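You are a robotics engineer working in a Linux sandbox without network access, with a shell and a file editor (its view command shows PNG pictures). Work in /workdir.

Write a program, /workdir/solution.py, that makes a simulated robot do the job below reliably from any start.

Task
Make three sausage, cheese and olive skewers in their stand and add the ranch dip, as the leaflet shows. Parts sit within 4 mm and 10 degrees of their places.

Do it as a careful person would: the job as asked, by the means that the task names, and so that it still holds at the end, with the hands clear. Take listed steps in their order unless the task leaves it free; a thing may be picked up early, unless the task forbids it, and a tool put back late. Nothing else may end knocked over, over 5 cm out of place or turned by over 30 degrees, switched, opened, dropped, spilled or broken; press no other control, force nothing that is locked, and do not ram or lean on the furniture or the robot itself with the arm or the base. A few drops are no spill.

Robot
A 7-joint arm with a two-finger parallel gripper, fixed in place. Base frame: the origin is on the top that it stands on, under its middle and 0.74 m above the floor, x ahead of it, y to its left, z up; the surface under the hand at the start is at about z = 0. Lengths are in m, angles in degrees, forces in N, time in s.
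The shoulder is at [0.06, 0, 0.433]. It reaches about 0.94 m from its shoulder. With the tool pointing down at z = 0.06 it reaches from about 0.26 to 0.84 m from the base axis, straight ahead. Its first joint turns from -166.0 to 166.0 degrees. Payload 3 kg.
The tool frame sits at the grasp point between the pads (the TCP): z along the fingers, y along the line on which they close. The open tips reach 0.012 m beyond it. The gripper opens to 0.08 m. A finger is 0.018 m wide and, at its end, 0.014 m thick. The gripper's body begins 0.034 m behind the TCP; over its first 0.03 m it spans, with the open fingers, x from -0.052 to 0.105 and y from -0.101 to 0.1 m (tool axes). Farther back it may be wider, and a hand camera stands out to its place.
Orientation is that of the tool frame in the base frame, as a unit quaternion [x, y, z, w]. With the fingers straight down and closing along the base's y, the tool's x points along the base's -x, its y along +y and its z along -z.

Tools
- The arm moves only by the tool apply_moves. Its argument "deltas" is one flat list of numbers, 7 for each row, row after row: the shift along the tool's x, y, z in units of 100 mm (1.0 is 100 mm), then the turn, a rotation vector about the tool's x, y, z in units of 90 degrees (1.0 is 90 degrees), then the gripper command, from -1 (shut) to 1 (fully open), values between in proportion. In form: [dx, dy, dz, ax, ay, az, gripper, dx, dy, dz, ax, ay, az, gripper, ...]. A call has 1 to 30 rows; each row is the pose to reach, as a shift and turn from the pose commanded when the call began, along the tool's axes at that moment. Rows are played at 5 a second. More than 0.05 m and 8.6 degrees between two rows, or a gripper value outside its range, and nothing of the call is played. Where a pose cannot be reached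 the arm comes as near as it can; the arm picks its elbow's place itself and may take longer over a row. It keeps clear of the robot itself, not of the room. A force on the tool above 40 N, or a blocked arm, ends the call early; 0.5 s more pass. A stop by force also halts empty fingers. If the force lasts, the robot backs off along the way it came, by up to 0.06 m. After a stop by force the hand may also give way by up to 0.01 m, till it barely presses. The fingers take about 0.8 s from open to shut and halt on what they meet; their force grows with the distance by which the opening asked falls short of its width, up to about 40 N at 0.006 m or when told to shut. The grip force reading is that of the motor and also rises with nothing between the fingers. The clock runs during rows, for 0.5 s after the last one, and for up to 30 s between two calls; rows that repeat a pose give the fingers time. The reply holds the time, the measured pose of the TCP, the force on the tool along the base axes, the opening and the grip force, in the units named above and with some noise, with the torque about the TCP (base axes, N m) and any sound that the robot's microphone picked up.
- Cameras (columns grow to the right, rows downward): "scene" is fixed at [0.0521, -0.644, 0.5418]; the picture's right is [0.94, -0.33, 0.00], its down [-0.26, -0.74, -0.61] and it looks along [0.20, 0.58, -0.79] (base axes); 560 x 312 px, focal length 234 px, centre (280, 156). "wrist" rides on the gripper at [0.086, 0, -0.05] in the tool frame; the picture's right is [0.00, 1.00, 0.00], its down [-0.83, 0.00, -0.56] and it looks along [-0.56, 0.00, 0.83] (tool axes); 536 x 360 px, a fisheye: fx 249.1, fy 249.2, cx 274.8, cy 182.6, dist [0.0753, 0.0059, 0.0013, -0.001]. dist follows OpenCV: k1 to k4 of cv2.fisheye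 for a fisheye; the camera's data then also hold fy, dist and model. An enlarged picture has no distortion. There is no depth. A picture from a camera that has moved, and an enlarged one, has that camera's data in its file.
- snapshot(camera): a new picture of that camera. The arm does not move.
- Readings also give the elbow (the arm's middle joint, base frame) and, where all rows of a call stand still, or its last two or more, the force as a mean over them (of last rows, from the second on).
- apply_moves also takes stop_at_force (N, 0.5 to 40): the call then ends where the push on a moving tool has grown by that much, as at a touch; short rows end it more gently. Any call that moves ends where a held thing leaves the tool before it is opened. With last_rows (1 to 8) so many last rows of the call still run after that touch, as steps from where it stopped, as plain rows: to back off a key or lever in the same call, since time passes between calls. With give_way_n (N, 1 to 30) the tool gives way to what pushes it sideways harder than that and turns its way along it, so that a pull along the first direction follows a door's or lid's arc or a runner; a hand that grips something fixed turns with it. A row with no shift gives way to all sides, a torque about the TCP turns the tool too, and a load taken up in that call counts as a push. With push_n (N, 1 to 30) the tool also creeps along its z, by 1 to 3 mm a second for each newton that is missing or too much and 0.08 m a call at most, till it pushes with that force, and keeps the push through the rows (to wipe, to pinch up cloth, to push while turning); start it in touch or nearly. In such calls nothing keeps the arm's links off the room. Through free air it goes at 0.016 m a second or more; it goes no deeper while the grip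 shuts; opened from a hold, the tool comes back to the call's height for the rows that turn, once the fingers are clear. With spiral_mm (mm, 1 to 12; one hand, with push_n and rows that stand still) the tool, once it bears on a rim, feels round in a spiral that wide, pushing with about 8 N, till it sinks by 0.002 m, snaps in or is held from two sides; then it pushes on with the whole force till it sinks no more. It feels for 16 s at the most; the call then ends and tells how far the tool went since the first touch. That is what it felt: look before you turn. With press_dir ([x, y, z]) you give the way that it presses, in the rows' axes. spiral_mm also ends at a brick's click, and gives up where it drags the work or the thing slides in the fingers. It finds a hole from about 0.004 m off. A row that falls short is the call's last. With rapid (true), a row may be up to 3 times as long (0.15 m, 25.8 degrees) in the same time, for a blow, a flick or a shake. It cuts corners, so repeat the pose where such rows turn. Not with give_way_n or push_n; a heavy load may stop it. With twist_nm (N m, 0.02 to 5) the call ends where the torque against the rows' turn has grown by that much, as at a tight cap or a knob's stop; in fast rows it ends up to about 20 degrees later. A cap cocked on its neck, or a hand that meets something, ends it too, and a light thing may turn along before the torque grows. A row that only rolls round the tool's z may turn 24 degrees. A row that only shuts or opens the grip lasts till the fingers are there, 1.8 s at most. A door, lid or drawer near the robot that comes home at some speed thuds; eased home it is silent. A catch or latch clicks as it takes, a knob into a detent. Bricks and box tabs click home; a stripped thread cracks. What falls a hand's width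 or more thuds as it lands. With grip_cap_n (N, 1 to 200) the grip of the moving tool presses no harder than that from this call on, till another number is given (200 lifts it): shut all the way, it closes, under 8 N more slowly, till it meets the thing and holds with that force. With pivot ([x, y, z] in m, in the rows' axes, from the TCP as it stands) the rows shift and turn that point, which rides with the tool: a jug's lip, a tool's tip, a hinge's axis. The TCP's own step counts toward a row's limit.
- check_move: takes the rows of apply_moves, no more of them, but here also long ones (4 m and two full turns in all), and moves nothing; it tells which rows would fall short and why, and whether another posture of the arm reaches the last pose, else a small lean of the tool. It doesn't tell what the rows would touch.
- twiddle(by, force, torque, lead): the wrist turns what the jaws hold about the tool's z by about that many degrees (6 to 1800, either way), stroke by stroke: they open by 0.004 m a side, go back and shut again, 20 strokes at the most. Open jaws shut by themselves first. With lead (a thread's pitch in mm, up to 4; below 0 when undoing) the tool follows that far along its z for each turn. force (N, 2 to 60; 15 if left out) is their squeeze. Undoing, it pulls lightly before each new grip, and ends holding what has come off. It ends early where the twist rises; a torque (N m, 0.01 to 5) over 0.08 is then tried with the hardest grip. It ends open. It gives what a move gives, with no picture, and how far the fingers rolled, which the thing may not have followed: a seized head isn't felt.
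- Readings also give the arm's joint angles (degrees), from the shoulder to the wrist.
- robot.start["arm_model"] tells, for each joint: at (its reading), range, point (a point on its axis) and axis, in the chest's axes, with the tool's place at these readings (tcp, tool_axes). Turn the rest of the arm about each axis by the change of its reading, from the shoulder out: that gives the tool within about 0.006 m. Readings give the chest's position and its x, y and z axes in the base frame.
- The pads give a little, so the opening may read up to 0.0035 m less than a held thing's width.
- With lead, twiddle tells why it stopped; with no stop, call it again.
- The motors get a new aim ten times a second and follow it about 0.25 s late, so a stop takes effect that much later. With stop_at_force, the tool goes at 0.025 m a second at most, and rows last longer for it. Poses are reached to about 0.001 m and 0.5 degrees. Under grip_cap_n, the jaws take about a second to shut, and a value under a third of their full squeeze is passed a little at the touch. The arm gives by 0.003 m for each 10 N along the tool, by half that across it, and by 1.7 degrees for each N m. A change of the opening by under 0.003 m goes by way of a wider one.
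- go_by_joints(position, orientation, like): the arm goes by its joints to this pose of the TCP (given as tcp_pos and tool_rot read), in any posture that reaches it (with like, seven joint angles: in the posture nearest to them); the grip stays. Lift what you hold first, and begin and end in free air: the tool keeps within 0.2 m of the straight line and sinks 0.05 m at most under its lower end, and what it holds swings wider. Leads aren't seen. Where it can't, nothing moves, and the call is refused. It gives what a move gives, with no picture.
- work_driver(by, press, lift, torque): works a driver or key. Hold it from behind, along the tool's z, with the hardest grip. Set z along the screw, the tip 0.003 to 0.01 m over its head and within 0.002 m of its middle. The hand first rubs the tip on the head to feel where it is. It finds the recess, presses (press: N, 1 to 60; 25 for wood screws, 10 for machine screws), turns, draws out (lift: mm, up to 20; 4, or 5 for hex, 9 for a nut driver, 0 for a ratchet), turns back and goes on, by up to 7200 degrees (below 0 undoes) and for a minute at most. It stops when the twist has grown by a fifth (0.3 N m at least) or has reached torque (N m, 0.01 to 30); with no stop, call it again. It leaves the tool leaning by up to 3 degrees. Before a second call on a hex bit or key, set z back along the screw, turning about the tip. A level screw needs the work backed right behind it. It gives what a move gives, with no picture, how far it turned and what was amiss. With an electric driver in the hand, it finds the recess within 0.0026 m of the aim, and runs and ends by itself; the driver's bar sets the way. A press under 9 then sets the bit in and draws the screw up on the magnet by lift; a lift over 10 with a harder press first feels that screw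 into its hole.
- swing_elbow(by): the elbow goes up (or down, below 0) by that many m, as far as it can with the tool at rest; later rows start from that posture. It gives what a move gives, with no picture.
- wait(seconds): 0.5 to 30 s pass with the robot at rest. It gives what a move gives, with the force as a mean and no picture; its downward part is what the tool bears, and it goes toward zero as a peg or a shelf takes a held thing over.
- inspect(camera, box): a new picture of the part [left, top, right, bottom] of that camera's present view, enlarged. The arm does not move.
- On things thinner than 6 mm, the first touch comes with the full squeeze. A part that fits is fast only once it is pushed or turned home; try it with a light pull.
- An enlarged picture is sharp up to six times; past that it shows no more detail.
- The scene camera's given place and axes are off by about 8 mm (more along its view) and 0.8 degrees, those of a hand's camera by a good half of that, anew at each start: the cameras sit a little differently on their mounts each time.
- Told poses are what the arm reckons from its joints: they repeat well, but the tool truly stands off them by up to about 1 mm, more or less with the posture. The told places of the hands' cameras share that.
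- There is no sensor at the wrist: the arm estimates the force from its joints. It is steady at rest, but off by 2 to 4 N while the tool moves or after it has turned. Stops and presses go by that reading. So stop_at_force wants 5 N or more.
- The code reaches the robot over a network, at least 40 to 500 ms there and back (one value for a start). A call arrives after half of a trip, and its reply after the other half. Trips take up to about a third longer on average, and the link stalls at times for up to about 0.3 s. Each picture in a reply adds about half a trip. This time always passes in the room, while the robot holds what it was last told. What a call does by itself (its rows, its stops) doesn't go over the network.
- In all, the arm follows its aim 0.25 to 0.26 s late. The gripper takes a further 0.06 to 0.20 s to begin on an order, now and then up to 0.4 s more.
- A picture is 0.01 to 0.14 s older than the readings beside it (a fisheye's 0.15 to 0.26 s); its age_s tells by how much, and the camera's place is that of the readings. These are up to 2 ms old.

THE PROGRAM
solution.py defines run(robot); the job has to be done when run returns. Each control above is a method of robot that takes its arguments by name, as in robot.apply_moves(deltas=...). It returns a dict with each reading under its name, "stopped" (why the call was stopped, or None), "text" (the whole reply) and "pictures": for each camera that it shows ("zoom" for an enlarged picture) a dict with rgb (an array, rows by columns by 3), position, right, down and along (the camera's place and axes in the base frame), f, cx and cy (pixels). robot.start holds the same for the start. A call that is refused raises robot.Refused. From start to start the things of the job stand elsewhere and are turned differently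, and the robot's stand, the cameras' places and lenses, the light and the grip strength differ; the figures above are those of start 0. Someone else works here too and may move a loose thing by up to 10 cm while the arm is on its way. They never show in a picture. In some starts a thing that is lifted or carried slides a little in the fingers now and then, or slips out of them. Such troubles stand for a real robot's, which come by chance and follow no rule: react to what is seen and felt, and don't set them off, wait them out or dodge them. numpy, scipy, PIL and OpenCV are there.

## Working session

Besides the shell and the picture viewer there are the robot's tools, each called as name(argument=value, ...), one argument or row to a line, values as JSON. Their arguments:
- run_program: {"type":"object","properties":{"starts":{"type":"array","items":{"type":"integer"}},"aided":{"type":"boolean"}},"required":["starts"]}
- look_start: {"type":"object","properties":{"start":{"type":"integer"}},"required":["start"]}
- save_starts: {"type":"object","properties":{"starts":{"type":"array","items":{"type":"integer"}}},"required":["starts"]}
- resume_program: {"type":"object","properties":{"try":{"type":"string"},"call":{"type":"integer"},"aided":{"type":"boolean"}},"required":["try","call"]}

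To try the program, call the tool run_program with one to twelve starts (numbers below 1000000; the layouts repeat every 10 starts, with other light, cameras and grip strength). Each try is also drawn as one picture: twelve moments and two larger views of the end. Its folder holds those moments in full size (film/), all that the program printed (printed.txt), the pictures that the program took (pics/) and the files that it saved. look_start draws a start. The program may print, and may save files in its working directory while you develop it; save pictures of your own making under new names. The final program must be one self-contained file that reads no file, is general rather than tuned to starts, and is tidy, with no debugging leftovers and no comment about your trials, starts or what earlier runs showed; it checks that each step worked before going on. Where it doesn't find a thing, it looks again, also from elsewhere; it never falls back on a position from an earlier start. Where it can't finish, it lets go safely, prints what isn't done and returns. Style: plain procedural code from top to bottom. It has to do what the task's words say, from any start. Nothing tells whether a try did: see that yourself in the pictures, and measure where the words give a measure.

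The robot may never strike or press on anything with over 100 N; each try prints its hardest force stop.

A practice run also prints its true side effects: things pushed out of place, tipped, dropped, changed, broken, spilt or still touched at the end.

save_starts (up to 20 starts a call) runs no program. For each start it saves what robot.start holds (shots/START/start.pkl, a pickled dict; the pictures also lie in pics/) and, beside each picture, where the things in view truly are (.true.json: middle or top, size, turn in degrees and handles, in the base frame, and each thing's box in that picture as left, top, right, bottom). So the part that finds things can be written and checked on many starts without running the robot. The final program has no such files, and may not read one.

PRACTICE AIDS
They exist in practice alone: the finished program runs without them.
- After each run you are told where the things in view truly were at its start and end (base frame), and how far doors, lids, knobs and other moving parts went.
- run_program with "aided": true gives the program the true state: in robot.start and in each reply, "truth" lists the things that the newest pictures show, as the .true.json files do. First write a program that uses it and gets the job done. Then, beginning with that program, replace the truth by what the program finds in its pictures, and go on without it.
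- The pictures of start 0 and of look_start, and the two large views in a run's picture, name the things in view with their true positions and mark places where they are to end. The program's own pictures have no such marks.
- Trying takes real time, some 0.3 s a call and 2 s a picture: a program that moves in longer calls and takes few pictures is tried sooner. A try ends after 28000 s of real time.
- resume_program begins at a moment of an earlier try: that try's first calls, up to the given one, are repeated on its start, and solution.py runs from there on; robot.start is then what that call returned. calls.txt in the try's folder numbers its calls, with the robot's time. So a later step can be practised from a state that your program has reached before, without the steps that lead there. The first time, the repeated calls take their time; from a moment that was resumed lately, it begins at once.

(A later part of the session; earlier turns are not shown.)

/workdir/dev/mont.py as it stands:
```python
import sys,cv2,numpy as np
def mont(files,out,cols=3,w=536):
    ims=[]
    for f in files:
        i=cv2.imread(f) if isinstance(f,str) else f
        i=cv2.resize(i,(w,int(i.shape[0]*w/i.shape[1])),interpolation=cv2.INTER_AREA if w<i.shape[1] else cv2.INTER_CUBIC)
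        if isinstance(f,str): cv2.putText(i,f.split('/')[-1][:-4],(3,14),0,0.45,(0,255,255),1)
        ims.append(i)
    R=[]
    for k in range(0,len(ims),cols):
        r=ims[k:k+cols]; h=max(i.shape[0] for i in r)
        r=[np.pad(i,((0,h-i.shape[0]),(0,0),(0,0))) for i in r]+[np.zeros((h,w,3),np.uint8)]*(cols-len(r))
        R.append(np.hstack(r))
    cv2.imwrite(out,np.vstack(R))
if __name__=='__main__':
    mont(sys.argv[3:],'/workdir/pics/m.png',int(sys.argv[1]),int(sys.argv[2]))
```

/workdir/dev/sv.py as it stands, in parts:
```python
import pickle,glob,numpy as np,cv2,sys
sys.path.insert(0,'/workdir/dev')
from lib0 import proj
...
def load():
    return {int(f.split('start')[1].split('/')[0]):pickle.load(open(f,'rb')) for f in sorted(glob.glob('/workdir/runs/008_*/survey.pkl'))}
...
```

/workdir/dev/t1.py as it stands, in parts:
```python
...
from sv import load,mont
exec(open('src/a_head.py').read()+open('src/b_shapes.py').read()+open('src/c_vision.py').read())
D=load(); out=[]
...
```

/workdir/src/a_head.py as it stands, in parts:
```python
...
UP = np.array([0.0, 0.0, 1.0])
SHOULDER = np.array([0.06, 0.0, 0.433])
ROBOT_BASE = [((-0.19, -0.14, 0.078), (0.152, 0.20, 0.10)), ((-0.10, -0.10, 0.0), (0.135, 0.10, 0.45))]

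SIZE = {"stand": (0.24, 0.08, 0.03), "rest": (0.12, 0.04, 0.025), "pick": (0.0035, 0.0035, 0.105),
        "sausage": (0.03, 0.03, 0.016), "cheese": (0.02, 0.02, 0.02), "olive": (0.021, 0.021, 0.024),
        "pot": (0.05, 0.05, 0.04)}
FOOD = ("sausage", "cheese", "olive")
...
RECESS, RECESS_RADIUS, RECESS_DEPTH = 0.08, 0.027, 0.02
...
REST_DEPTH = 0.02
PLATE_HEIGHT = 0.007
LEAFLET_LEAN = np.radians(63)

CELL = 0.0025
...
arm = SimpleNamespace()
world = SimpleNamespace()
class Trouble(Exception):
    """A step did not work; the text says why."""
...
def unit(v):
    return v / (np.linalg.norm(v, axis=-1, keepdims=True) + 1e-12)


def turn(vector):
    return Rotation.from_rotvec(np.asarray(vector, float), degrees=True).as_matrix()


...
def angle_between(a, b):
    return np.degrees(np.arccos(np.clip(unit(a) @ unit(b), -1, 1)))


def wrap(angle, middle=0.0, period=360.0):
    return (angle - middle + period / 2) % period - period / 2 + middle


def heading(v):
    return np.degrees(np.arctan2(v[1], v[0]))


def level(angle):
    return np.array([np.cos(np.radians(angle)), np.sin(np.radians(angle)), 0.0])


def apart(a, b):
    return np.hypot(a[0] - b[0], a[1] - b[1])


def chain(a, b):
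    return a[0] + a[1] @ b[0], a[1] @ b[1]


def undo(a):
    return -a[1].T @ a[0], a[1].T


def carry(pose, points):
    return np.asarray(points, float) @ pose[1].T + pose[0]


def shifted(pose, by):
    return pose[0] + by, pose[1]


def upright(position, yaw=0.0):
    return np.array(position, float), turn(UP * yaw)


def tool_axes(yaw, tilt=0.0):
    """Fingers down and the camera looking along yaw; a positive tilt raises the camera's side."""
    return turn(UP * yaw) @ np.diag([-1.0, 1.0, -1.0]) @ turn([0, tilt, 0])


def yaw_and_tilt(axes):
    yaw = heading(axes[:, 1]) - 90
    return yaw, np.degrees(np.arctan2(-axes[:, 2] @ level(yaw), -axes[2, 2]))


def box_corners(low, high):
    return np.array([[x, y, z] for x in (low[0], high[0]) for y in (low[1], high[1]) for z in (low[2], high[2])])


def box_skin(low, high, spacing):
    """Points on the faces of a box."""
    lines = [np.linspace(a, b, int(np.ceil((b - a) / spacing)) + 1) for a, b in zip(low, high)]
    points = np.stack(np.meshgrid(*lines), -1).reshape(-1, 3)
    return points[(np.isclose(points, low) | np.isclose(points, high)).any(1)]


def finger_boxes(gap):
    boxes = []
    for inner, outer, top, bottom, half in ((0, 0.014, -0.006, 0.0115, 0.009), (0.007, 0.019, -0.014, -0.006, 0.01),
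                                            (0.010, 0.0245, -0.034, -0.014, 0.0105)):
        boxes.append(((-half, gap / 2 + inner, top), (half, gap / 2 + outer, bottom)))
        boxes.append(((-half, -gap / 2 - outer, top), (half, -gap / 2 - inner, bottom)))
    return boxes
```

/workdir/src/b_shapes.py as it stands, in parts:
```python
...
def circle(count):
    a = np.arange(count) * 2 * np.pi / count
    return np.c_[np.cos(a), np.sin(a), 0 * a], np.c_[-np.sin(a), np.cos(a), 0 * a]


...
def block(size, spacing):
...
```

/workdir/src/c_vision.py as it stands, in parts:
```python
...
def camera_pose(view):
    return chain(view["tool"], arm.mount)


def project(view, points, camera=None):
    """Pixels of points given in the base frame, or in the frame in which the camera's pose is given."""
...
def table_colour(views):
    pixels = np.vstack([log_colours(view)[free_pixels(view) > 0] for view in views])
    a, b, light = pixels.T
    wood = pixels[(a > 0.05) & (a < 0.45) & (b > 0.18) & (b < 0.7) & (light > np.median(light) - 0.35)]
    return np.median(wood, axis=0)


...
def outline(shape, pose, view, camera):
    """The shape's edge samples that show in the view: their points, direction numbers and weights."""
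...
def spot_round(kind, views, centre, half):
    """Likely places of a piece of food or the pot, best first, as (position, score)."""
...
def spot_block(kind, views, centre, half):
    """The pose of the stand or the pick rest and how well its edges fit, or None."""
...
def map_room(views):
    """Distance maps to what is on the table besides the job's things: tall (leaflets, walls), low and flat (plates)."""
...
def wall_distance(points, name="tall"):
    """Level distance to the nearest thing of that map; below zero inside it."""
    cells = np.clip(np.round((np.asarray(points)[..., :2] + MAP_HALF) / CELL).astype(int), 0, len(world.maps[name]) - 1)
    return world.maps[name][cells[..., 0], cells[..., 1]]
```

View /workdir/start0/pics/000_scene.png

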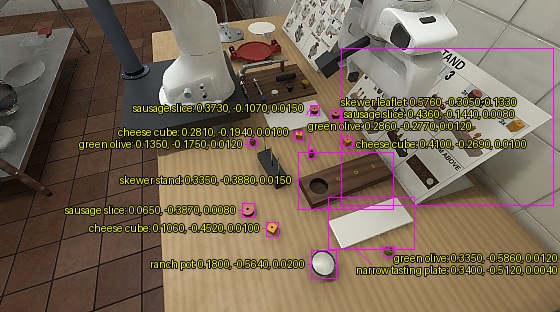

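```bash
cd /workdir && ls runs/007_start8/pics runs/006_start8/pics runs/005_start8/pics runs/007_start8; cat dev/e3.py dev/e4.py; cat runs/007_start8/calls.txt | cut -c1-160
```

```text
runs/005_start8/pics:
000_scene.json
000_scene.png
000_wrist.json
000_wrist.png
071_wrist.json
071_wrist.png
072_zoom.json
072_zoom.png
073_zoom.json
073_zoom.png
077_wrist.json
077_wrist.png
078_zoom.json
078_zoom.png
079_wrist.json
079_wrist.png
083_zoom.json
083_zoom.png
088_zoom.json
088_zoom.png
091_zoom.json
091_zoom.png
096_zoom.json
096_zoom.png

runs/006_start8/pics:
000_scene.json
000_scene.png
000_wrist.json
000_wrist.png
004_zoom.json
004_zoom.png
008_wrist.json
008_wrist.png
009_zoom.json
009_zoom.png
010_zoom.json
010_zoom.png
014_wrist.json
014_wrist.png
015_zoom.json
015_zoom.png
017_zoom.json
017_zoom.png
020_zoom.json
020_zoom.png
021_wrist.json
021_wrist.png
023_wrist.json
023_wrist.png
026_wrist.json
026_wrist.png
027_zoom.json
027_zoom.png
035_zoom.json
035_zoom.png
036_wrist.json
036_wrist.png

runs/007_start8:
calls.txt
film
film.png
pics
printed.txt
solution.py

runs/007_start8/pics:
037_wrist.json
037_wrist.png
042_zoom.json
042_zoom.png
049_wrist.json
049_wrist.png
050_zoom.json
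050_zoom.png
055_wrist.json
055_wrist.png
056_zoom.json
056_zoom.png
058_wrist.json
058_wrist.png
059_zoom.json
059_zoom.png
def show(tag):
    r=S.r; print(tag,r['tcp_pos'],r['tool_rot'],'F',r['force'],r['moment'],'gap',r['finger_gap'],r['grip_force'],r['stopped'],[l for l in r['text'].split('\n') if l.split(':')[0] not in ('clock','tcp_pos','tool_rot','force','moment','finger_gap','grip_force','joint angles','elbow','chest position','chest axes','mean force') and not l.startswith('joints allow')])
def truth(name):
    r=S.robot.snapshot(camera='wrist'); print('   truth',[(t['centre'],t['yaw'],t['tilt'],t['foot_top_z']) for t in r['truth'] if name in t['name']])
def run(robot):
    init(robot); R=down(0)
    move([0.174,-0.298,0.2],R,gap=0.025)
    move([0.1725,-0.298,0.135],R); move([0.1725,-0.298,0.09],R,step=0.01); show('at pick')
    zoom([0.1725,-0.298,0.095],60)
    move([0.1725,-0.298,0.09],R,gap=0,hold=6); show('shut')
    move([0.1725,-0.298,0.15],R,step=0.01); show('lift')
    snap(); zoom(S.p-[0,0,0.085],30);zoom(S.p+[0,0,0.0],60)
    move([0.325,-0.29,0.15],R); move([0.325,-0.29,0.12],R,step=0.01); show('above')
    snap(); zoom([0.325,-0.29,0.03],30)
    move([0.325,-0.29,0.112],R,step=0.002,stop_at_force=5); show('touch')
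    zoom([0.325,-0.29,0.03],30)
    r=note(robot.apply_moves(deltas=[0,0,0,0,0,0,-1]*10,push_n=8,spiral_mm=4)); show('spiral')
    zoom([0.325,-0.29,0.03],30); truth('pick')
    move([S.p[0],S.p[1],0.085],R,step=0.002,stop_at_force=6); show('home')
    truth('pick')
    move(S.p,R,gap=0.02,hold=5); move([S.p[0],S.p[1],0.14],R,step=0.01); truth('pick'); zoom([0.325,-0.29,0.11],30)
    move([0.25,-0.23,0.15],R,gap=0.05); move([0.25,-0.23,0.05],R); move([0.25,-0.23,0.016],R,step=0.01); show('at sausage')
    move(S.p,R,gap=0,hold=8,grip_cap_n=15); show('shut')
    move([0.25,-0.23,0.14],R); zoom(S.p-[0,0,0.005],70); truth('saus')
def show(tag):
    r=S.r; print(tag,r['tcp_pos'],r['tool_rot'],'F',r['force'],'gap',r['finger_gap'],r['grip_force'],(r['stopped'] or '')[:50],[l for l in r['text'].split('\n') if l.split(':')[0] not in ('clock','tcp_pos','tool_rot','force','moment','finger_gap','grip_force','joint angles','elbow','chest position','chest axes','mean force') and not l.startswith(('joints allow','stopped'))])
def truth(*name):
    r=S.robot.snapshot(camera='wrist'); print('   truth',[(t['name'][:5],t['centre'],t['yaw'],t['tilt']) for t in r['truth'] if np.hypot(t['centre'][0]-0.325,t['centre'][1]+0.289)<0.02])
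def run(robot):
    S.robot=robot; S.g=-1; note(robot.wait(seconds=0.5)); R=down(0)
    move([0.3283,-0.2857,0.14],R); move([0.3283,-0.2857,0.131],R,step=0.003); show('above')
    robot.inspect(camera='wrist',box=[205,180,345,320])
    for z in [0.122,0.115,0.105,0.095,0.085]:
        move([0.3283,-0.2857,z],R,step=0.002,stop_at_force=6); show('down')
    truth(); robot.inspect(camera='wrist',box=[205,200,345,340])
    move([0.3283,-0.2857,0.07],R,step=0.002,stop_at_force=6); show('palm')
    move(S.p+[0,0,0.002],R)
    move(S.p,R,gap=0.04,hold=5); show('open'); truth(); robot.inspect(camera='wrist',box=[205,110,345,250])
    move([0.3283,-0.2857,0.16],R); truth()
    robot.inspect(camera='scene',box=[220,130,340,220])
    print(robot.check_move(deltas=[1.5,1.5,1.4,0,0,0,1])['text'])
    r=robot.check_move(deltas=[0,0,0.1,0,0,0,1]); print(r)
1 1.8 s apply_moves
2 2.9 s apply_moves
3 4.7 s apply_moves
4 4.7 s inspect
5 6.9 s apply_moves
6 9.0 s apply_moves
7 9.1 s snapshot
8 9.2 s inspect
9 9.2 s inspect
10 10.8 s apply_moves
11 12.2 s apply_moves
12 12.2 s snapshot
13 12.3 s inspect
14 14.0 s apply_moves
15 14.0 s inspect
16 31.6 s apply_moves
17 31.6 s inspect
18 31.7 s snapshot
19 32.8 s apply_moves
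20 32.8 s snapshot
21 34.6 s apply_moves
22 36.4 s apply_moves
23 36.4 s snapshot
24 36.5 s inspect
25 37.9 s apply_moves
26 39.2 s apply_moves
27 40.8 s apply_moves
28 43.1 s apply_moves
29 44.7 s apply_moves
30 44.7 s inspect
31 44.8 s snapshot
32 45.9 s wait
33 47.2 s apply_moves
34 48.8 s apply_moves
35 48.9 s inspect
36 50.6 s apply_moves
37 52.2 s apply_moves
38 54.1 s apply_moves
39 55.9 s apply_moves
40 57.8 s apply_moves
41 57.9 s snapshot
42 58.0 s inspect
43 59.8 s apply_moves
44 60.8 s apply_moves
45 62.5 s apply_moves
46 62.6 s snapshot
47 62.7 s inspect
48 63.9 s apply_moves
49 63.9 s snapshot
50 64.0 s inspect
51 64.1 s check_move
52 64.1 s check_move
```

```bash
cd /workdir && python3 - <<'E'
import json,glob,numpy as np
for s in range(10):
    T={}
    for f in glob.glob(f'shots/{s}/pics/*.true.json')+glob.glob(f'shots/{s+10}/pics/*.true.json'):
        d=json.load(open(f))
        d=d if isinstance(d,list) else d.get('things',d)
        for t in d: T[(t['name'],tuple(t.get('centre',t.get('top',[]))))]=t
    print(s,'; '.join(f"{n.split()[-1][:4]}({c[0]:.2f},{c[1]:.2f}{',%d'%T[(n,c)]['yaw'] if n in('skewer stand','pick rest') or 'leaflet' in n else ''})" for n,c in sorted(T) if n in ('skewer stand','pick rest','ranch pot','sausage slice','cheese cube','green olive') or 'leaflet' in n))
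print(set(n for n,c in T))
print(list(T.values())[0])
E
```

```text
0 cube(0.11,-0.45); cube(0.28,-0.19); cube(0.41,-0.27); oliv(0.14,-0.17); oliv(0.29,-0.28); oliv(0.34,-0.59); rest(0.16,-0.29,-82); pot(0.18,-0.56); slic(0.07,-0.39); slic(0.37,-0.11); slic(0.44,-0.14); leaf(0.58,-0.30,-92); stan(0.34,-0.39,-177)
1 cube(0.37,-0.00); cube(0.38,0.23); cube(0.58,0.05); oliv(0.39,-0.09); oliv(0.49,-0.26); oliv(0.59,-0.01); rest(0.31,-0.12,-57); pot(0.43,-0.21); slic(0.22,0.05); slic(0.42,0.17); slic(0.47,0.13); leaf(0.64,0.19,-45); stan(0.46,0.00,-45)
2 cube(0.26,-0.43); cube(0.27,-0.16); cube(0.29,-0.35); oliv(0.13,-0.31); oliv(0.39,-0.46); oliv(0.43,-0.48); rest(0.19,-0.31,-97); pot(0.27,-0.60); slic(0.14,-0.17); slic(0.25,-0.11); slic(0.29,-0.28); leaf(0.57,-0.30,-92); stan(0.39,-0.32,-90)
3 cube(0.28,0.09); cube(0.54,-0.06); cube(0.57,-0.02); oliv(0.48,-0.34); oliv(0.50,-0.01); oliv(0.51,-0.11); pot(0.35,-0.25); slic(0.24,0.02); slic(0.38,0.13); slic(0.42,0.18); leaf(0.64,0.19,-45); stan(0.44,0.04,50)
4 cube(0.18,-0.17); cube(0.44,-0.38); cube(0.44,-0.09); oliv(0.20,-0.47); oliv(0.23,-0.28); oliv(0.39,-0.61); pot(0.14,-0.56); slic(0.10,-0.29); slic(0.26,-0.10); slic(0.43,-0.23); leaf(0.58,-0.31,-90); stan(0.34,-0.33,-97)
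5 cube(0.23,-0.38); cube(0.35,-0.13); cube(0.45,-0.12); oliv(0.09,-0.28); oliv(0.13,-0.18); oliv(0.43,-0.54); rest(0.19,-0.27,-96); pot(0.43,-0.38); slic(0.35,-0.06); slic(0.44,-0.20); slic(0.47,-0.01); stan(0.33,-0.29,-87)
6 cube(-0.04,0.43); cube(0.22,0.37); cube(0.23,0.03); oliv(0.29,0.38); oliv(0.50,0.27); oliv(0.51,0.37); rest(0.29,0.16,8); pot(0.32,0.04); pot(0.32,0.04); slic(0.05,0.26); slic(0.16,0.39); slic(0.30,0.44); leaf(0.22,0.58,0); stan(0.24,0.26,-178)
7 cube(0.23,-0.18); cube(0.41,-0.25); cube(0.41,-0.37); oliv(0.06,-0.45); oliv(0.14,-0.20); oliv(0.42,-0.59); rest(0.17,-0.29,-93); pot(0.18,-0.41); slic(0.08,-0.24); slic(0.24,-0.31); slic(0.41,-0.18); stan(0.33,-0.27,-90)
8 cube(0.23,-0.37); cube(0.41,-0.37); cube(0.45,-0.39); oliv(0.15,-0.50); oliv(0.15,-0.40); oliv(0.44,-0.44); rest(0.18,-0.30,-86); pot(0.06,-0.45); slic(0.08,-0.31); slic(0.25,-0.23); slic(0.45,-0.21); stan(0.33,-0.32,-90)
9 cube(0.28,-0.35); cube(0.30,-0.41); cube(0.45,-0.31); oliv(0.23,-0.49); oliv(0.28,-0.55); oliv(0.36,-0.38); rest(0.16,-0.31,-75); pot(0.39,-0.67); slic(0.34,-0.11); slic(0.38,-0.28); slic(0.43,-0.17); leaf(0.58,-0.32,-90); stan(-0.01,-0.39,118)
{'narrow tasting plate', 'cheese cube', 'lever pad', 'pick rest', 'skewer stand', 'sausage slice', 'skewer leaflet', 'lifting knob', 'brass thumb screw', 'long tasting plate', 'ranch pot', 'steel pick', 'green olive'}
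{'name': 'skewer stand', 'centre': [-0.009, -0.389, 0.015], 'size': [0.24, 0.08, 0.03], 'yaw': 118.0, 'tilt': 0, 'foot_top_z': [0.0, 0.03], 'box': [478, 218, 500, 248]}
```

```bash
cd /workdir && python3 dev/mont.py 4 400 runs/006_start8/pics/004_zoom.png runs/006_start8/pics/008_wrist.png runs/006_start8/pics/009_zoom.png runs/006_start8/pics/010_zoom.png runs/006_start8/pics/015_zoom.png runs/006_start8/pics/027_zoom.png runs/006_start8/pics/035_zoom.png runs/007_start8/pics/042_zoom.png; python3 -c "
import pickle
s=pickle.load(open('shots/2/start.pkl','rb'))
print([ (j['range']) for j in s['arm_model']['joints']] if 'joints' in s['arm_model'] else s['arm_model'])
import numpy as np
for k in range(20):
    s=pickle.load(open(f'shots/{k}/start.pkl','rb')); print(k,s['tcp_pos'],s['tool_rot'],end=' | ')
"; df -h /workdir | tail -1
```

```text
{'at': [-48.67, -5.15, -1.47, 146.89, -0.24, 38.28, -49.96], 'range': [[-164.0, 164.0], [-99.0, 99.0], [-164.0, 164.0], [6.0, 174.0], [-164.0, 164.0], [-33.0, 179.0], [-209.0, 119.0]], 'point': [[0.06, 0.0, 0.0], [0.06, 0.0, 0.0], [0.0413, 0.0213, 0.3148], [0.0939, -0.0418, 0.3222], [0.2883, -0.2736, 0.0717], [0.2883, -0.2736, 0.0717], [0.3449, -0.3409, -0.0353]], 'axis': [[0.0, 0.0, 1.0], [0.7509, 0.6605, 0.0], [-0.0592, 0.0674, 0.996], [0.7675, 0.6411, 0.0023], [0.3983, -0.474, -0.7853], [0.7654, 0.6436, -0.0002], [-0.0005, 0.0002, -1.0]], 'slides': [False, False, False, False, False, False, False], 'tcp': [0.3449, -0.3409, -0.1353], 'tool_axes': [[-1.0, -0.0004, 0.0005], [-0.0004, 1.0, 0.0002], [-0.0005, 0.0002, -1.0]]}
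0 [0.3218, -0.3631, 0.2902] [-0.001, 1.0, 0.0, 0.0] | 1 [0.4405, 0.1783, 0.3161] [0.0, 1.0, 0.0, 0.0] | 2 [0.3451, -0.341, 0.2975] [0.0, 1.0, 0.0, 0.0] | 3 [0.4612, 0.0427, 0.2889] [-0.001, 1.0, 0.0, 0.001] | 4 [0.3581, -0.3533, 0.3054] [0.0, 1.0, 0.0, 0.0] | 5 [0.1637, -0.3807, 0.2913] [0.0, 1.0, 0.0, 0.0] | 6 [0.321, 0.4027, 0.2652] [0.0, 1.0, 0.0, 0.0] | 7 [0.4521, -0.0528, 0.3326] [-0.001, 1.0, 0.0, 0.001] | 8 [0.0643, -0.3793, 0.3003] [0.0, 1.0, 0.0, 0.0] | 9 [0.5058, -0.2403, 0.248] [0.0, 1.0, 0.0, 0.0] | 10 [-0.0108, -0.4583, 0.3234] [-0.001, 1.0, 0.0, 0.0] | 11 [0.4065, -0.2993, 0.3446] [0.0, 1.0, 0.0, 0.0] | 12 [0.3879, -0.3368, 0.339] [-0.001, 1.0, 0.0, 0.0] | 13 [0.4213, 0.2409, 0.2522] [0.0, 1.0, 0.0, 0.0] | 14 [0.5064, -0.1028, 0.3166] [0.0, 1.0, 0.0, 0.0] | 15 [0.2039, -0.4121, 0.2519] [-0.001, 1.0, 0.0, 0.0] | 16 [0.2731, 0.4, 0.3504] [0.002, 1.0, 0.0, -0.001] | 17 [0.1865, -0.5081, 0.2904] [-0.001, 1.0, 0.001, 0.0] | 18 [0.302, -0.4577, 0.2522] [0.0, 1.0, 0.001, -0.001] | 19 [0.0086, -0.5319, 0.3418] [-0.001, 1.0, 0.0, 0.0] | /dev/vda        252G  1.5G   80G   2% /
```

View /workdir/pics/m.png

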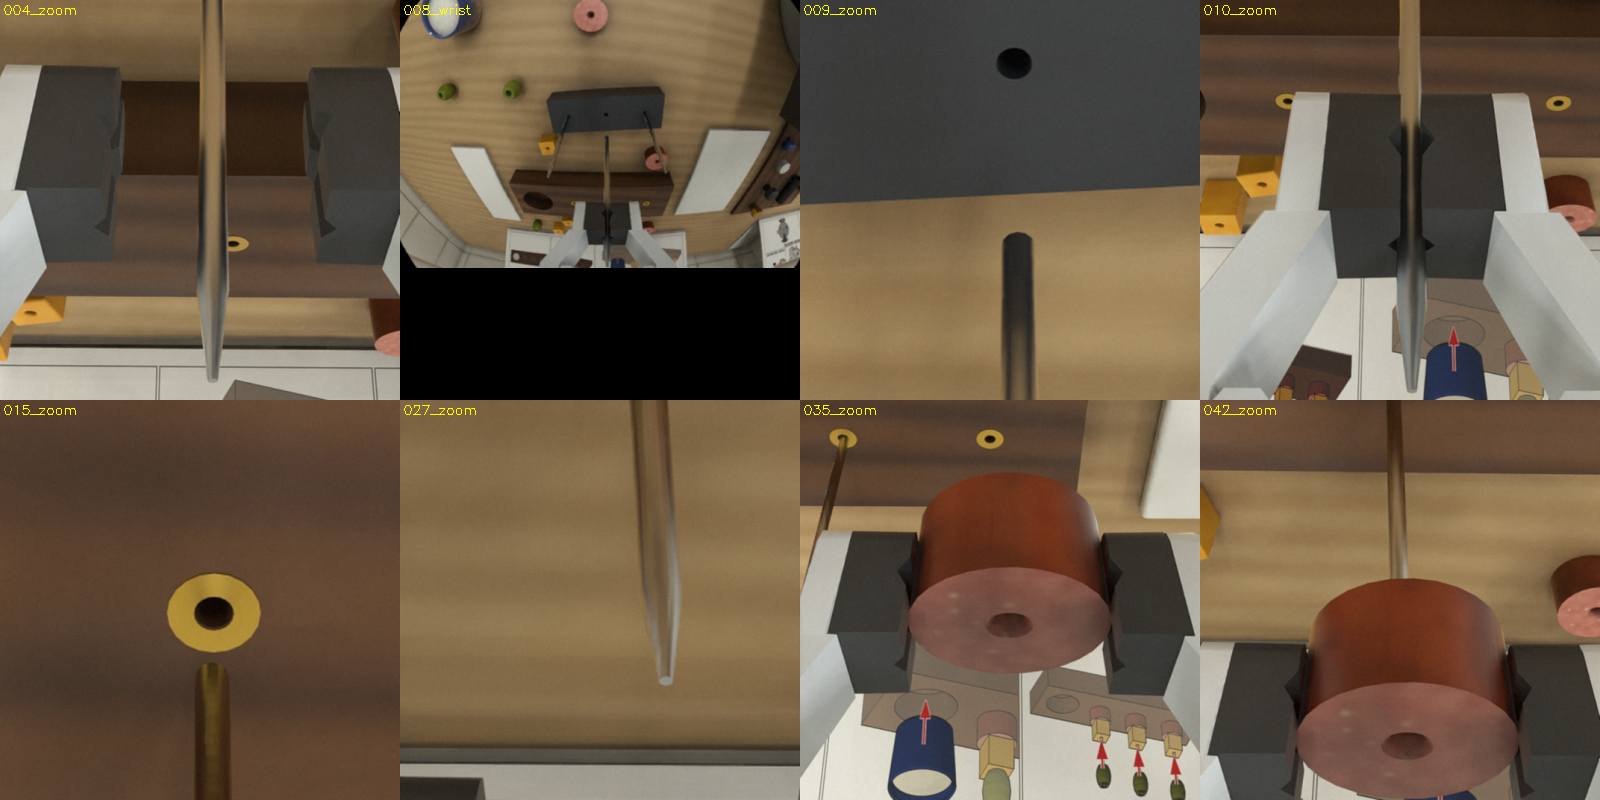

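```bash
cd /workdir && python3 - <<'E'
import re
s=open('src/a_head.py').read()
s=s.replace('''def tool_axes(yaw, tilt=0.0):
    """Fingers down and the camera looking along yaw; a positive tilt raises the camera's side."""
    return turn(UP * yaw) @ np.diag([-1.0, 1.0, -1.0]) @ turn([0, tilt, 0])


def yaw_and_tilt(axes):
    yaw = heading(axes[:, 1]) - 90
    return yaw, np.degrees(np.arctan2(-axes[:, 2] @ level(yaw), -axes[2, 2]))
''','''def backed(pose, by):
    return pose[0] - by * pose[1][:, 2], pose[1]


def turn_vector(a, b):
    """The turn from pose a to pose b, about a's axes."""
    return Rotation.from_matrix(a[1].T @ b[1]).as_rotvec(degrees=True)


def between(a, b, share):
    return a[0] + share * (b[0] - a[0]), a[1] @ turn(share * turn_vector(a, b))


def tool_axes(yaw, tilt=0.0, roll=0.0):
    """Fingers down and the camera looking along yaw; a positive tilt raises the camera's side."""
    return Rotation.from_euler("ZXY", [yaw, roll, tilt + 180], degrees=True).as_matrix()


def to_polar(pose):
    """Azimuth, radius and height about the shoulder's axis, then yaw against the azimuth, tilt and roll."""
    yaw, roll, tilt = Rotation.from_matrix(pose[1]).as_euler("ZXY", degrees=True)
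    azimuth = heading(pose[0] - SHOULDER)
    return np.array([azimuth, apart(pose[0], SHOULDER), pose[0][2], wrap(yaw - azimuth, 45), wrap(tilt - 180), roll])


def from_polar(polar):
    azimuth, radius, z, yaw, tilt, roll = polar
    return np.r_[SHOULDER[:2], z] + radius * level(azimuth), tool_axes(azimuth + yaw, tilt, roll)
''')
s=s.replace('''def finger_boxes(gap):''','''def box_distances(points, boxes):
    """For each box, the distance to the nearest of the points; below zero where one is inside."""
    boxes = np.array(boxes)
    out = np.maximum(boxes[:, None, 0] - points, points - boxes[:, None, 1])
    return (np.sqrt((np.maximum(out, 0) ** 2).sum(2)) + np.minimum(out.max(2), 0)).min(1, initial=1.0)


def finger_boxes(gap):''')
s=s.replace('''
SIZE = {''','''HAND = [((-0.022, -0.102, -0.10), (0.022, 0.102, -0.0344)), ((-0.053, -0.017, -0.085), (-0.02, 0.017, -0.044)),
        ((0.083, -0.014, -0.08), (0.098, 0.014, -0.046)), ((0.072, -0.014, -0.083), (0.108, 0.014, -0.056)),
        ((0.02, -0.014, -0.10), (0.09, 0.014, -0.07)), ((-0.068, -0.092, -0.14), (0.046, 0.046, -0.095)),
        ((-0.05, -0.05, -0.27), (0.05, 0.05, -0.14))]
GRIP_FORCE = 15
TOUCH_FORCE = 6

SIZE = {''',1)
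s=s.replace("PLATE_HEIGHT = 0.007\n","PLATE_HEIGHT = 0.007\nCLUTTER_HEIGHT = 0.055\n")
open('src/a_head.py','w').write(s)
E
cat > src/d_motion.py <<'E'
# ---------------------------------------------------------------- room to move
# A thing has a kind, a pose and a base: the stand or the rest that it sits in, or None.

def make_skins():
    skins = {kind: SHAPES[kind][::3, :3] for kind in FOOD + ("pot",)}
    skins.update({kind: box_skin(-np.array(SIZE[kind]) / 2, np.array(SIZE[kind]) / 2, 0.008) for kind in ("stand", "rest")})
    skins["pick"] = np.vstack([circle(4)[0] * (0.003 + 0.025 * z) + z * UP for z in np.linspace(-0.0525, 0.0525, 22)])
    return skins


SKINS = make_skins()
HAND_SKIN = np.vstack([box_skin(low, high, 0.02) for low, high in HAND])


def corners(kind, pose, margin=0.0):
    half = np.array(SIZE[kind]) / 2 + margin
    return carry(pose, box_corners(-half, half))


def obstacles(without=None):
    return np.vstack([np.zeros((0, 3))] + [carry(thing.pose, SKINS[thing.kind]) for thing in world.things
                                          if thing is not without and thing is not arm.load])


def wrist_centre(pose):
    flange = backed(pose, 0.21)[0]
    inward = SHOULDER - flange
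    return flange + 0.088 * unit(inward - (inward @ pose[1][:, 2]) * pose[1][:, 2])


def in_reach(pose):
    return 0.208 < np.linalg.norm(wrist_centre(pose) - SHOULDER) < 0.70


def gaps(pose, opening, points, loaded=False):
    """Distances from each part of the hand, and from its load if asked, to the points and to the room."""
    points = points[np.linalg.norm(points - backed(pose, 0.08)[0], axis=1) < 0.22]
    fingers = finger_boxes(opening)
    found = list(box_distances(carry(undo(pose), points), HAND + fingers))
    body, tips = carry(pose, HAND_SKIN), carry(pose, np.vstack([box_corners(*box) for box in fingers[:2]]))
    if loaded:
        load, half = chain(pose, arm.held), np.array(SIZE[arm.load.kind]) / 2
        found += list(box_distances(carry(undo(load), points), [(-half, half)]))
        tips = np.vstack([tips, corners(arm.load.kind, load)])
        found.append(tips[:, 2].min() - PLATE_HEIGHT)
    found += list(box_distances(np.vstack([body, tips]), ROBOT_BASE))
    body = np.vstack([body, wrist_centre(pose) + box_corners([-0.05] * 3, [0.05] * 3)])
    every = np.vstack([body, tips])
    return np.array(found + [
        body[:, 2].min() - PLATE_HEIGHT,
        np.maximum(wall_distance(tips, "flat"), 4 * (tips[:, 2] - PLATE_HEIGHT)).min(),
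        np.maximum(wall_distance(every, "low"), every[:, 2] - CLUTTER_HEIGHT).min(),
        (wall_distance(every) * np.sin(LEAFLET_LEAN) + every[:, 2] * np.cos(LEAFLET_LEAN)).min() - 0.004,
        max((wall_distance(every) + 0.1 * every[:, 2]).min() / 3 + 0.01, 0.008)])


def strain(poses, opening, points):
    """How awkward these poses of one orientation are; infinite where the hand does not fit or reach."""
    _, _, _, yaw, tilt, roll = to_polar(poses[0])
    if abs(yaw - 45) > 152 or not all(in_reach(pose) for pose in poses):
        return np.inf
    least = 1.0
    for pose in poses:
        least = np.minimum(least, gaps(pose, opening, points))
        if least.min() < 0.002:
            return np.inf
    return 3 * np.exp(-least / 0.005).sum() + 0.5 * ((yaw - 30) / 150) ** 4 + (np.hypot(tilt, roll) / 40) ** 2


# ---------------------------------------------------------------- moving

def note(reply):
    arm.pose = np.array(reply["tcp_pos"], float), Rotation.from_quat(reply["tool_rot"]).as_matrix()
    arm.gap = reply["finger_gap"]
    return reply["stopped"]


def rows_for(poses):
    rows, last = [], np.zeros(3)
    for pose in poses:
        vector = turn_vector(arm.aim, pose)
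        last = min(vector, vector - 360 * unit(vector), key=lambda v: np.linalg.norm(v - last))
        rows += [*(10 * (pose[0] - arm.aim[0]) @ arm.aim[1]), *(last / 90), arm.opening / 0.04 - 1]
    return [float(value) for value in rows]


def play(poses, **options):
    """One call through these poses; gives why it was stopped, or None."""
    stopped = note(arm.robot.apply_moves(deltas=rows_for(poses), grip_cap_n=GRIP_FORCE, **options))
    astray = np.linalg.norm(arm.pose[0] - poses[-1][0]) > 0.003 or np.linalg.norm(turn_vector(arm.pose, poses[-1])) > 1.5
    arm.aim = arm.pose if stopped or astray else between(poses[-1], arm.pose, 0.3)
    if arm.load and arm.opening == 0 and arm.gap < 0.4 * SIZE[arm.load.kind][0]:
        thing, arm.load = arm.load, None
        thing.pose, thing.lost = upright(np.r_[arm.pose[0][:2], 0.01]), True
        raise Trouble(f"the {thing.kind} left the fingers")
    return stopped


def glide(path, step=0.04, **options):
    """Follow the poses with a soft start and stop, by about step in a row."""
    path = [arm.aim] + path
    lengths = [max(np.linalg.norm(b[0] - a[0]) / step, np.linalg.norm(turn_vector(a, b)) / 7, 1e-6) for a, b in zip(path, path[1:])]
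    marks = np.r_[0, np.cumsum(lengths)]
    calls = int(np.ceil(marks[-1] / 25))
    for call in range(calls):
        count = int(np.ceil(marks[-1] / calls)) + 2
        speeds = np.minimum(np.minimum(np.arange(count) + 1, count - np.arange(count)) / 3, 1)
        places = np.interp((call + np.cumsum(speeds) / speeds.sum()) * marks[-1] / calls, marks, np.arange(len(path)))
        poses = [between(path[k], path[k + 1], place - k) for place in places for k in [min(int(place), len(path) - 2)]]
        stopped = play(poses + poses[-1:], **options)
        if stopped:
            return stopped
    return None


def go(*path, step=0.02, **options):
    stopped = glide(list(path), step, **options)
    if stopped or np.linalg.norm(arm.pose[0] - path[-1][0]) > 0.008:
        raise Trouble(f"the hand did not get where it should ({stopped or 'out of reach'})")


def feel(pose, step=0.002):
    """Creep to the pose; tells whether something was touched on the way."""
    return bool(glide([pose], step, stop_at_force=TOUCH_FORCE))


def grip(opening):
    arm.opening = min(opening, 0.08)
    play([arm.aim] * 3)


def reachable(path):
    every = int(np.ceil(len(path) / 30))
    return "fall short" not in arm.robot.check_move(deltas=rows_for(path[::-every][::-1]))["text"]


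def route(goal):
    """The lowest clear way up, round the robot and down to the goal, or None."""
    points, opening, loaded = obstacles(), max(arm.gap, arm.opening), arm.load is not None
    start, end = to_polar(arm.aim), to_polar(goal)
    needed = np.minimum(np.minimum(gaps(arm.aim, opening, points, loaded), gaps(goal, opening, points, loaded)) - 0.003, 0.018)
    needed[-1] = 0
    for rise in (0, 0.02, 0.04, 0.07, 0.1, 0.14, 0.19, 0.25):
        for pull in (0, 0.4, 0.8):
            stops = [start, start.copy(), end.copy(), end]
            for stop in stops[1:3]:
                stop[1] += pull * (0.4 - stop[1])
                stop[2] = max(start[2], end[2]) + rise
            path = []
            for a, b in zip(stops, stops[1:]):
                count = int(np.ceil(np.abs((b - a) / (3, 0.02, 0.02, 8, 8, 8)).max()))
                path += [from_polar(a + (b - a) * (k + 1) / count) for k in range(count)]
            if all(in_reach(pose) for pose in path[2:]) and all((gaps(pose, opening, points, loaded) >= needed).all() for pose in path):
                return path + [goal]
    return None


def travel(goal, then=()):
    """Go to the goal if there is a way to it and the arm can go on through the further poses."""
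    path = route(goal)
    if path is None or not reachable(path) or (then and not reachable(path + list(then))):
        return False
    go(*path, step=0.025 if arm.load else 0.04)
    return True


E
cat > src/e_look.py <<'E'
# ---------------------------------------------------------------- looking

def told_pose(shot):
    return np.array(shot["position"], float), np.column_stack([shot["right"], shot["down"], shot["along"]])


def picture(points=None):
    """A new view: the whole picture, or an enlargement round these points."""
    if points is None:
        shot = arm.robot.snapshot(camera="wrist")["pictures"]["wrist"]
    else:
        pixels, size = project(dict(arm.lens, tool=arm.pose), points), np.array(arm.lens["rgb"].shape[1::-1])
        half = np.clip(np.ptp(pixels, axis=0).max() / 2 + 4, 45, size.min() / 2)
        middle = np.clip((pixels.min(0) + pixels.max(0)) / 2, half, size - half)
        box = [int(round(edge)) for edge in (*(middle - half), *(middle + half))]
        shot = arm.robot.inspect(camera="wrist", box=box)["pictures"]["zoom"]
    return dict(shot, tool=chain(told_pose(shot), undo(arm.told_mount)), gap=arm.gap)


def look_at(point, distance, yaw=None, tilt=15):
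    """Bring the point before the camera, as near to the wished distance, yaw against the azimuth and tilt as may be."""
    yaw = to_polar(arm.aim)[3] if yaw is None else yaw
    points, choices = obstacles(), []
    for turned in np.arange(-90, 181, 15):
        for tilted in (-15, 0, 10, 20, 30, 40):
            for far in (1, 1.25, 1.5):
                axes = tool_axes(heading(point - SHOULDER) + turned, tilted)
                pose = point - axes @ carry(arm.mount, UP * distance * far), axes
                choices.append((abs(turned - yaw) / 40 + abs(tilted - tilt) / 25 + 3 * (far - 1), pose))
    for _, pose in sorted(choices, key=lambda choice: choice[0]):
        if in_reach(pose) and gaps(pose, max(arm.gap, arm.opening), points, arm.load is not None)[:-1].min() > 0.025 and travel(pose):
            return
    raise Trouble("there is no place to look from")


def new_thing(kind, pose, base=None):
    thing = SimpleNamespace(kind=kind, pose=pose, base=base, lost=False, failures=0)
    world.things.append(thing)
    return thing


def forget(thing):
    world.things = [other for other in world.things if other is not thing]


def loose(kind):
    return [thing for thing in world.things if thing.kind == kind and thing.base is not world.stand and thing is not arm.load]


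def move_block(block, pose):
    for thing in world.things:
        if thing.base is block:
            thing.pose = chain(pose, chain(undo(block.pose), thing.pose))
    block.pose = pose


def sweep(azimuths):
    views = []
    for azimuth in azimuths:
        start, end = to_polar(arm.aim), np.array([azimuth, 0.39, 0.33, 0, 26, 0])
        raised = np.r_[start[:2], max(start[2], end[2]), start[3:]]
        go(*[from_polar(start + (raised - start) * share) for share in np.linspace(0, 1, 4)],
           *[from_polar(raised + (end - raised) * share) for share in np.linspace(0, 1, 20)], step=0.04)
        views.append(picture())
    return views


def spot_all(views):
    """Map the room and list the likely places of the job's things; tells whether there are enough of each."""
    world.table_colour = table_colour(views)
    for view in views:
        view.pop("tones", None)
    map_room(views)
    world.things, enough = [], True
    for kind in ("stand", "rest"):
        found = spot_block(kind, views, (0, 0), 0.8)
        good = found is not None and found[1] > 0.3
        setattr(world, kind, new_thing(kind, found[0]) if good else None)
        enough &= good
    for kind in FOOD + ("pot",):
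        found = [place for place, score in spot_round(kind, views, (0, 0), 0.85) if score > 0.5 and wall_distance(place, "low") > 0]
        for place in found[:5]:
            new_thing(kind, upright(place))
        enough &= len(found) >= (1 if kind == "pot" else 3)
    return enough


def survey():
    """Look over the table on both sides of the hand, and farther round while things are missing."""
    middle = np.clip(to_polar(arm.aim)[0], -50, 50)
    side = 1 if middle < 0 else -1
    views = sweep(middle + side * np.arange(-75, 76, 25))
    if not spot_all(views):
        views += sweep(side * np.arange(side * middle + 100, 131, 25))
        spot_all(views)
    if world.stand is None:
        raise Trouble("the stand was not found")
    return views


def calibrate():
    """Find the camera's true place on the hand from views of the stand all round; tells whether they agree."""
    box, sightings, first = corners("stand", upright((0, 0, 0))), [], world.stand.pose

    def poses_of(change):
        return (chain(arm.told_mount, (change[:3], turn(change[3:6]))),
                (first[0] + change[6:9], turn(change[9:]) @ first[1]))

    def misses(change):
        mount, stand = poses_of(change)
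        seen = [(project(view, carry(stand, box), chain(view["tool"], mount)) - pixels).ravel() / view["f"] / 0.002 for view, pixels in sightings]
        return np.concatenate(seen + [change / (0.005, 0.005, 0.005, 0.6, 0.6, 0.6, 0.1, 0.1, 0.0005, 0.1, 0.1, 30)])

    for yaw, tilt, distance in ((0, 25, 0.26), (-90, 10, 0.24), (-45, 35, 0.22), (45, 0, 0.32), (100, 25, 0.22), (180, 10, 0.25)):
        look_at(world.stand.pose[0], distance, yaw, tilt)
        view = picture(corners("stand", world.stand.pose, 0.012))
        pose, _ = fit(SHAPES["stand"], world.stand.pose, [view], (0.006, 0.006, 0.004), (0, 0, 2))
        pose, support = fit(SHAPES["stand"], pose, [view], 0.0015, (0.6, 0.6, 0.5), rounds=16)
        if support < 0.4:
            return False
        sightings.append(({key: view[key] for key in ("tool", "f", "cx", "cy")}, project(view, carry(pose, box))))
        answer = least_squares(misses, np.zeros(12), x_scale="jac")
        arm.mount, stand = poses_of(answer.x)
        move_block(world.stand, upright(np.r_[stand[0][:2], first[0][2]], heading(stand[1][:, 0])))
    return np.sqrt(np.mean(answer.fun ** 2)) < 1.5


E
cat > src/f_task.py <<'E'
def begin(robot):
    arm.robot, arm.load, arm.opening, arm.slack = robot, None, 0.08, 0.005
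    note(robot.wait(seconds=0.5))
    arm.aim, arm.lens = arm.pose, robot.snapshot(camera="wrist")["pictures"]["wrist"]
    arm.mount = arm.told_mount = chain(undo(arm.pose), told_pose(arm.lens))
    world.random, world.things = np.random.default_rng(0), []


def run(robot):
    begin(robot)
    views = survey()
    print('calibrated', calibrate())
    arm.slack = 0.0015
    print(spot_all(views))
    print(np.round(arm.mount[0]-arm.told_mount[0],4), turn_vector(arm.told_mount, arm.mount))
    for kind in ("pot","olive","sausage","cheese"):
      for thing in loose(kind)[:3 if kind=='olive' else 1]:
        for yaw, tilt in ((0, 30), (90, 0)):
            look_at(thing.pose[0], 0.15, yaw, tilt)
            view = picture(corners(thing.kind, thing.pose, 0.006))
            pose, support = fit(SHAPES[kind], thing.pose, [view], 0.004, (0, 0, 30 if kind == "cheese" else 0))
    for yaw, tilt in ((0, 30), (90, 0),(180,0)):
        p=carry(world.stand.pose,(RECESS,0,0.015))
        look_at(p, 0.15, yaw, tilt)
        view = picture(corners('pot',upright(p),0.006))
        fit(SHAPES['stand'], world.stand.pose, [view], 0.001)
    for yaw, tilt in ((0, 0), (90, 0)):
        p=world.rest.pose[0]+UP*0.05
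        look_at(p, 0.18, yaw, tilt)
        view = picture(np.vstack([corners('rest',world.rest.pose,0.006),corners('rest',shifted(world.rest.pose,UP*0.09),0.0)]))
        fit(SHAPES['rest'], world.rest.pose, [view], 0.003,(0,0,2))
E
cat > dev/hooks.py <<'E'


# ======== development hooks (not part of the final program)
import time as _time, pickle as _pickle, os as _os, traceback as _tb
_H = SimpleNamespace(n=0, truth={}, fits=[], t0=_time.process_time(), clock=0, last=None, joints=None, pic=0)
_NAMES = {'sausage': 'sausage slice', 'cheese': 'cheese cube', 'olive': 'green olive', 'pot': 'ranch pot', 'stand': 'skewer stand', 'rest': 'pick rest', 'pick': 'steel pick'}


def _log(*a):
    print(f'[{_H.n} {_H.clock:.0f}s]', *a, flush=True)


class _Robot:
    def __init__(self, robot):
        self.r = robot; self.Refused = robot.Refused; self.start = robot.start

    def __getattr__(self, name):
        def call(**kw):
            _H.n += 1
            try:
                r = getattr(self.r, name)(**kw)
            except Exception as e:
                _log('REFUSED', name, str(e)[:200]); raise
            _H.clock = r.get('clock', _H.clock)
            if 'joint angles' in r: _H.joints = r['joint angles']
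            for p in (r.get('pictures') or {}).values():
                p['call'] = _H.n; p['truth'] = r.get('truth')
            if r.get('stopped'): _log('  stop:', r['stopped'][:110], r.get('tcp_pos'), 'F', r.get('force'), 'gap', r.get('finger_gap'))
            if name == 'check_move' and 'fall short' in r['text']: _log('  check:', r['text'][:160].replace('\n', ' '), _H.joints)
            for l in r.get('text', '').split('\n'):
                if l.lower().startswith(('sound', 'heard')): _log('  ', l)
            return r
        return call


_fit0 = fit


def fit(shape, pose, views, shift, tilt=(0, 0, 0), pivot=(0, 0, 0), in_hand=False, rounds=12):
    out = _fit0(shape, pose, views, shift, tilt, pivot, in_hand, rounds)
    kind = [k for k, v in SHAPES.items() if v is shape]
    kind = kind[0] if kind else '?'
    caller = _tb.extract_stack()[-2].name
    if caller not in ('spot_block',):
        _H.fits.append(dict(kind=kind, pose=pose, out=out, shift=shift, tilt=tilt, pivot=pivot, in_hand=in_hand, rounds=rounds, mount=arm.mount, slack=arm.slack, caller=caller,
                            views=[{k: v[k] for k in v if k not in ('rgb', 'edges', 'free', 'tones')} for v in views]))
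        w = chain(views[-1]['tool'], out[0]) if in_hand else out[0]
        e = ''
        T = [t for t in views[-1].get('truth') or [] if t['name'] == _NAMES.get(kind)]
        if T:
            t = min(T, key=lambda t: np.linalg.norm(w[0] - t['centre']))
            e = f"err {np.round((w[0] - t['centre']) * 1000, 1)} true yaw {t['yaw']} tilt {t['tilt']}"
        if caller not in ('<listcomp>', '<genexpr>', 'stances'):
            _log(f"fit#{len(_H.fits) - 1} {caller} {kind}{' hand' if in_hand else ''} s={out[1]:.2f} at {np.round(out[0][0], 4)} d={np.linalg.norm(out[0][0] - pose[0]) * 1000:.1f} yaw {heading(w[1][:, 0]):.0f} tilt {angle_between(w[1][:, 2], UP):.1f}", e)
    return out


_run0 = run


def run(robot):
    try:
        _run0(_Robot(robot))
    finally:
        _log('cpu', round(_time.process_time() - _H.t0), 'joints', _H.joints)
        _pickle.dump(dict(fits=_H.fits, maps={k: v.astype(np.float16) for k, v in getattr(world, 'maps', {}).items()}, mount=arm.mount, told=arm.told_mount), open('fits.pkl', 'wb'))
E
cat > dev/build.py <<'E'
import sys,glob
s=''.join(open(f).read().rstrip('\n')+'\n\n\n' for f in sorted(glob.glob('/workdir/src/*.py'))).rstrip('\n')+'\n'
if 'final' not in sys.argv: s+=open('/workdir/dev/hooks.py').read()
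open('/workdir/solution.py','w').write(s); compile(s,'solution.py','exec'); print(len(s.split('\n')),'lines')
E
cat > dev/ov.py <<'E'
"""overlay: python3 dev/ov.py RUN cols width fit# ...  (-> pics/m.png)"""
import sys,pickle,glob,cv2,numpy as np
sys.path.insert(0,'/workdir/dev')
from mont import mont
exec(''.join(open(f).read()+'\n' for f in sorted(glob.glob('/workdir/src/*.py'))))
world.random=np.random.default_rng(0)
def loadrun(run):
    d=glob.glob(f'/workdir/runs/{run}')[0]; return d,pickle.load(open(d+'/fits.pkl','rb'))
def getviews(d,F):
    arm.mount,arm.slack=F['mount'],F['slack']; V=[]
    for v in F['views']:
        f=glob.glob(f"{d}/pics/{v['call']:03d}_*.png")[0]; V.append(dict(v,rgb=cv2.imread(f)[...,::-1].copy()))
    return V
def draw(v,shape,pose,in_hand=False,label='',im=None,col=(0,255,0)):
    if im is None: im=v['rgb'][...,::-1].copy()
    cam=arm.mount if in_hand else camera_pose(v)
    pts,_,_=outline(shape,pose,v,cam)
    for p in project(v,carry(pose,pts),cam): cv2.circle(im,tuple((p*16).astype(int)),14,col,-1,cv2.LINE_AA,4)
    cv2.putText(im,label,(3,18),0,0.6,(0,255,255),2); return im
if __name__=='__main__':
    d,P=loadrun(sys.argv[1]); out=[]
    for k in sys.argv[4:]:
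        F=P['fits'][int(k)]
        for v in getviews(d,F): out.append(draw(v,SHAPES[F['kind']],F['out'][0],F['in_hand'],f"#{k} c{v['call']} {F['out'][1]:.2f}"))
    mont(out,'/workdir/pics/m.png',int(sys.argv[2]),int(sys.argv[3]))
E
python3 dev/build.py
```

```text
887 lines
```

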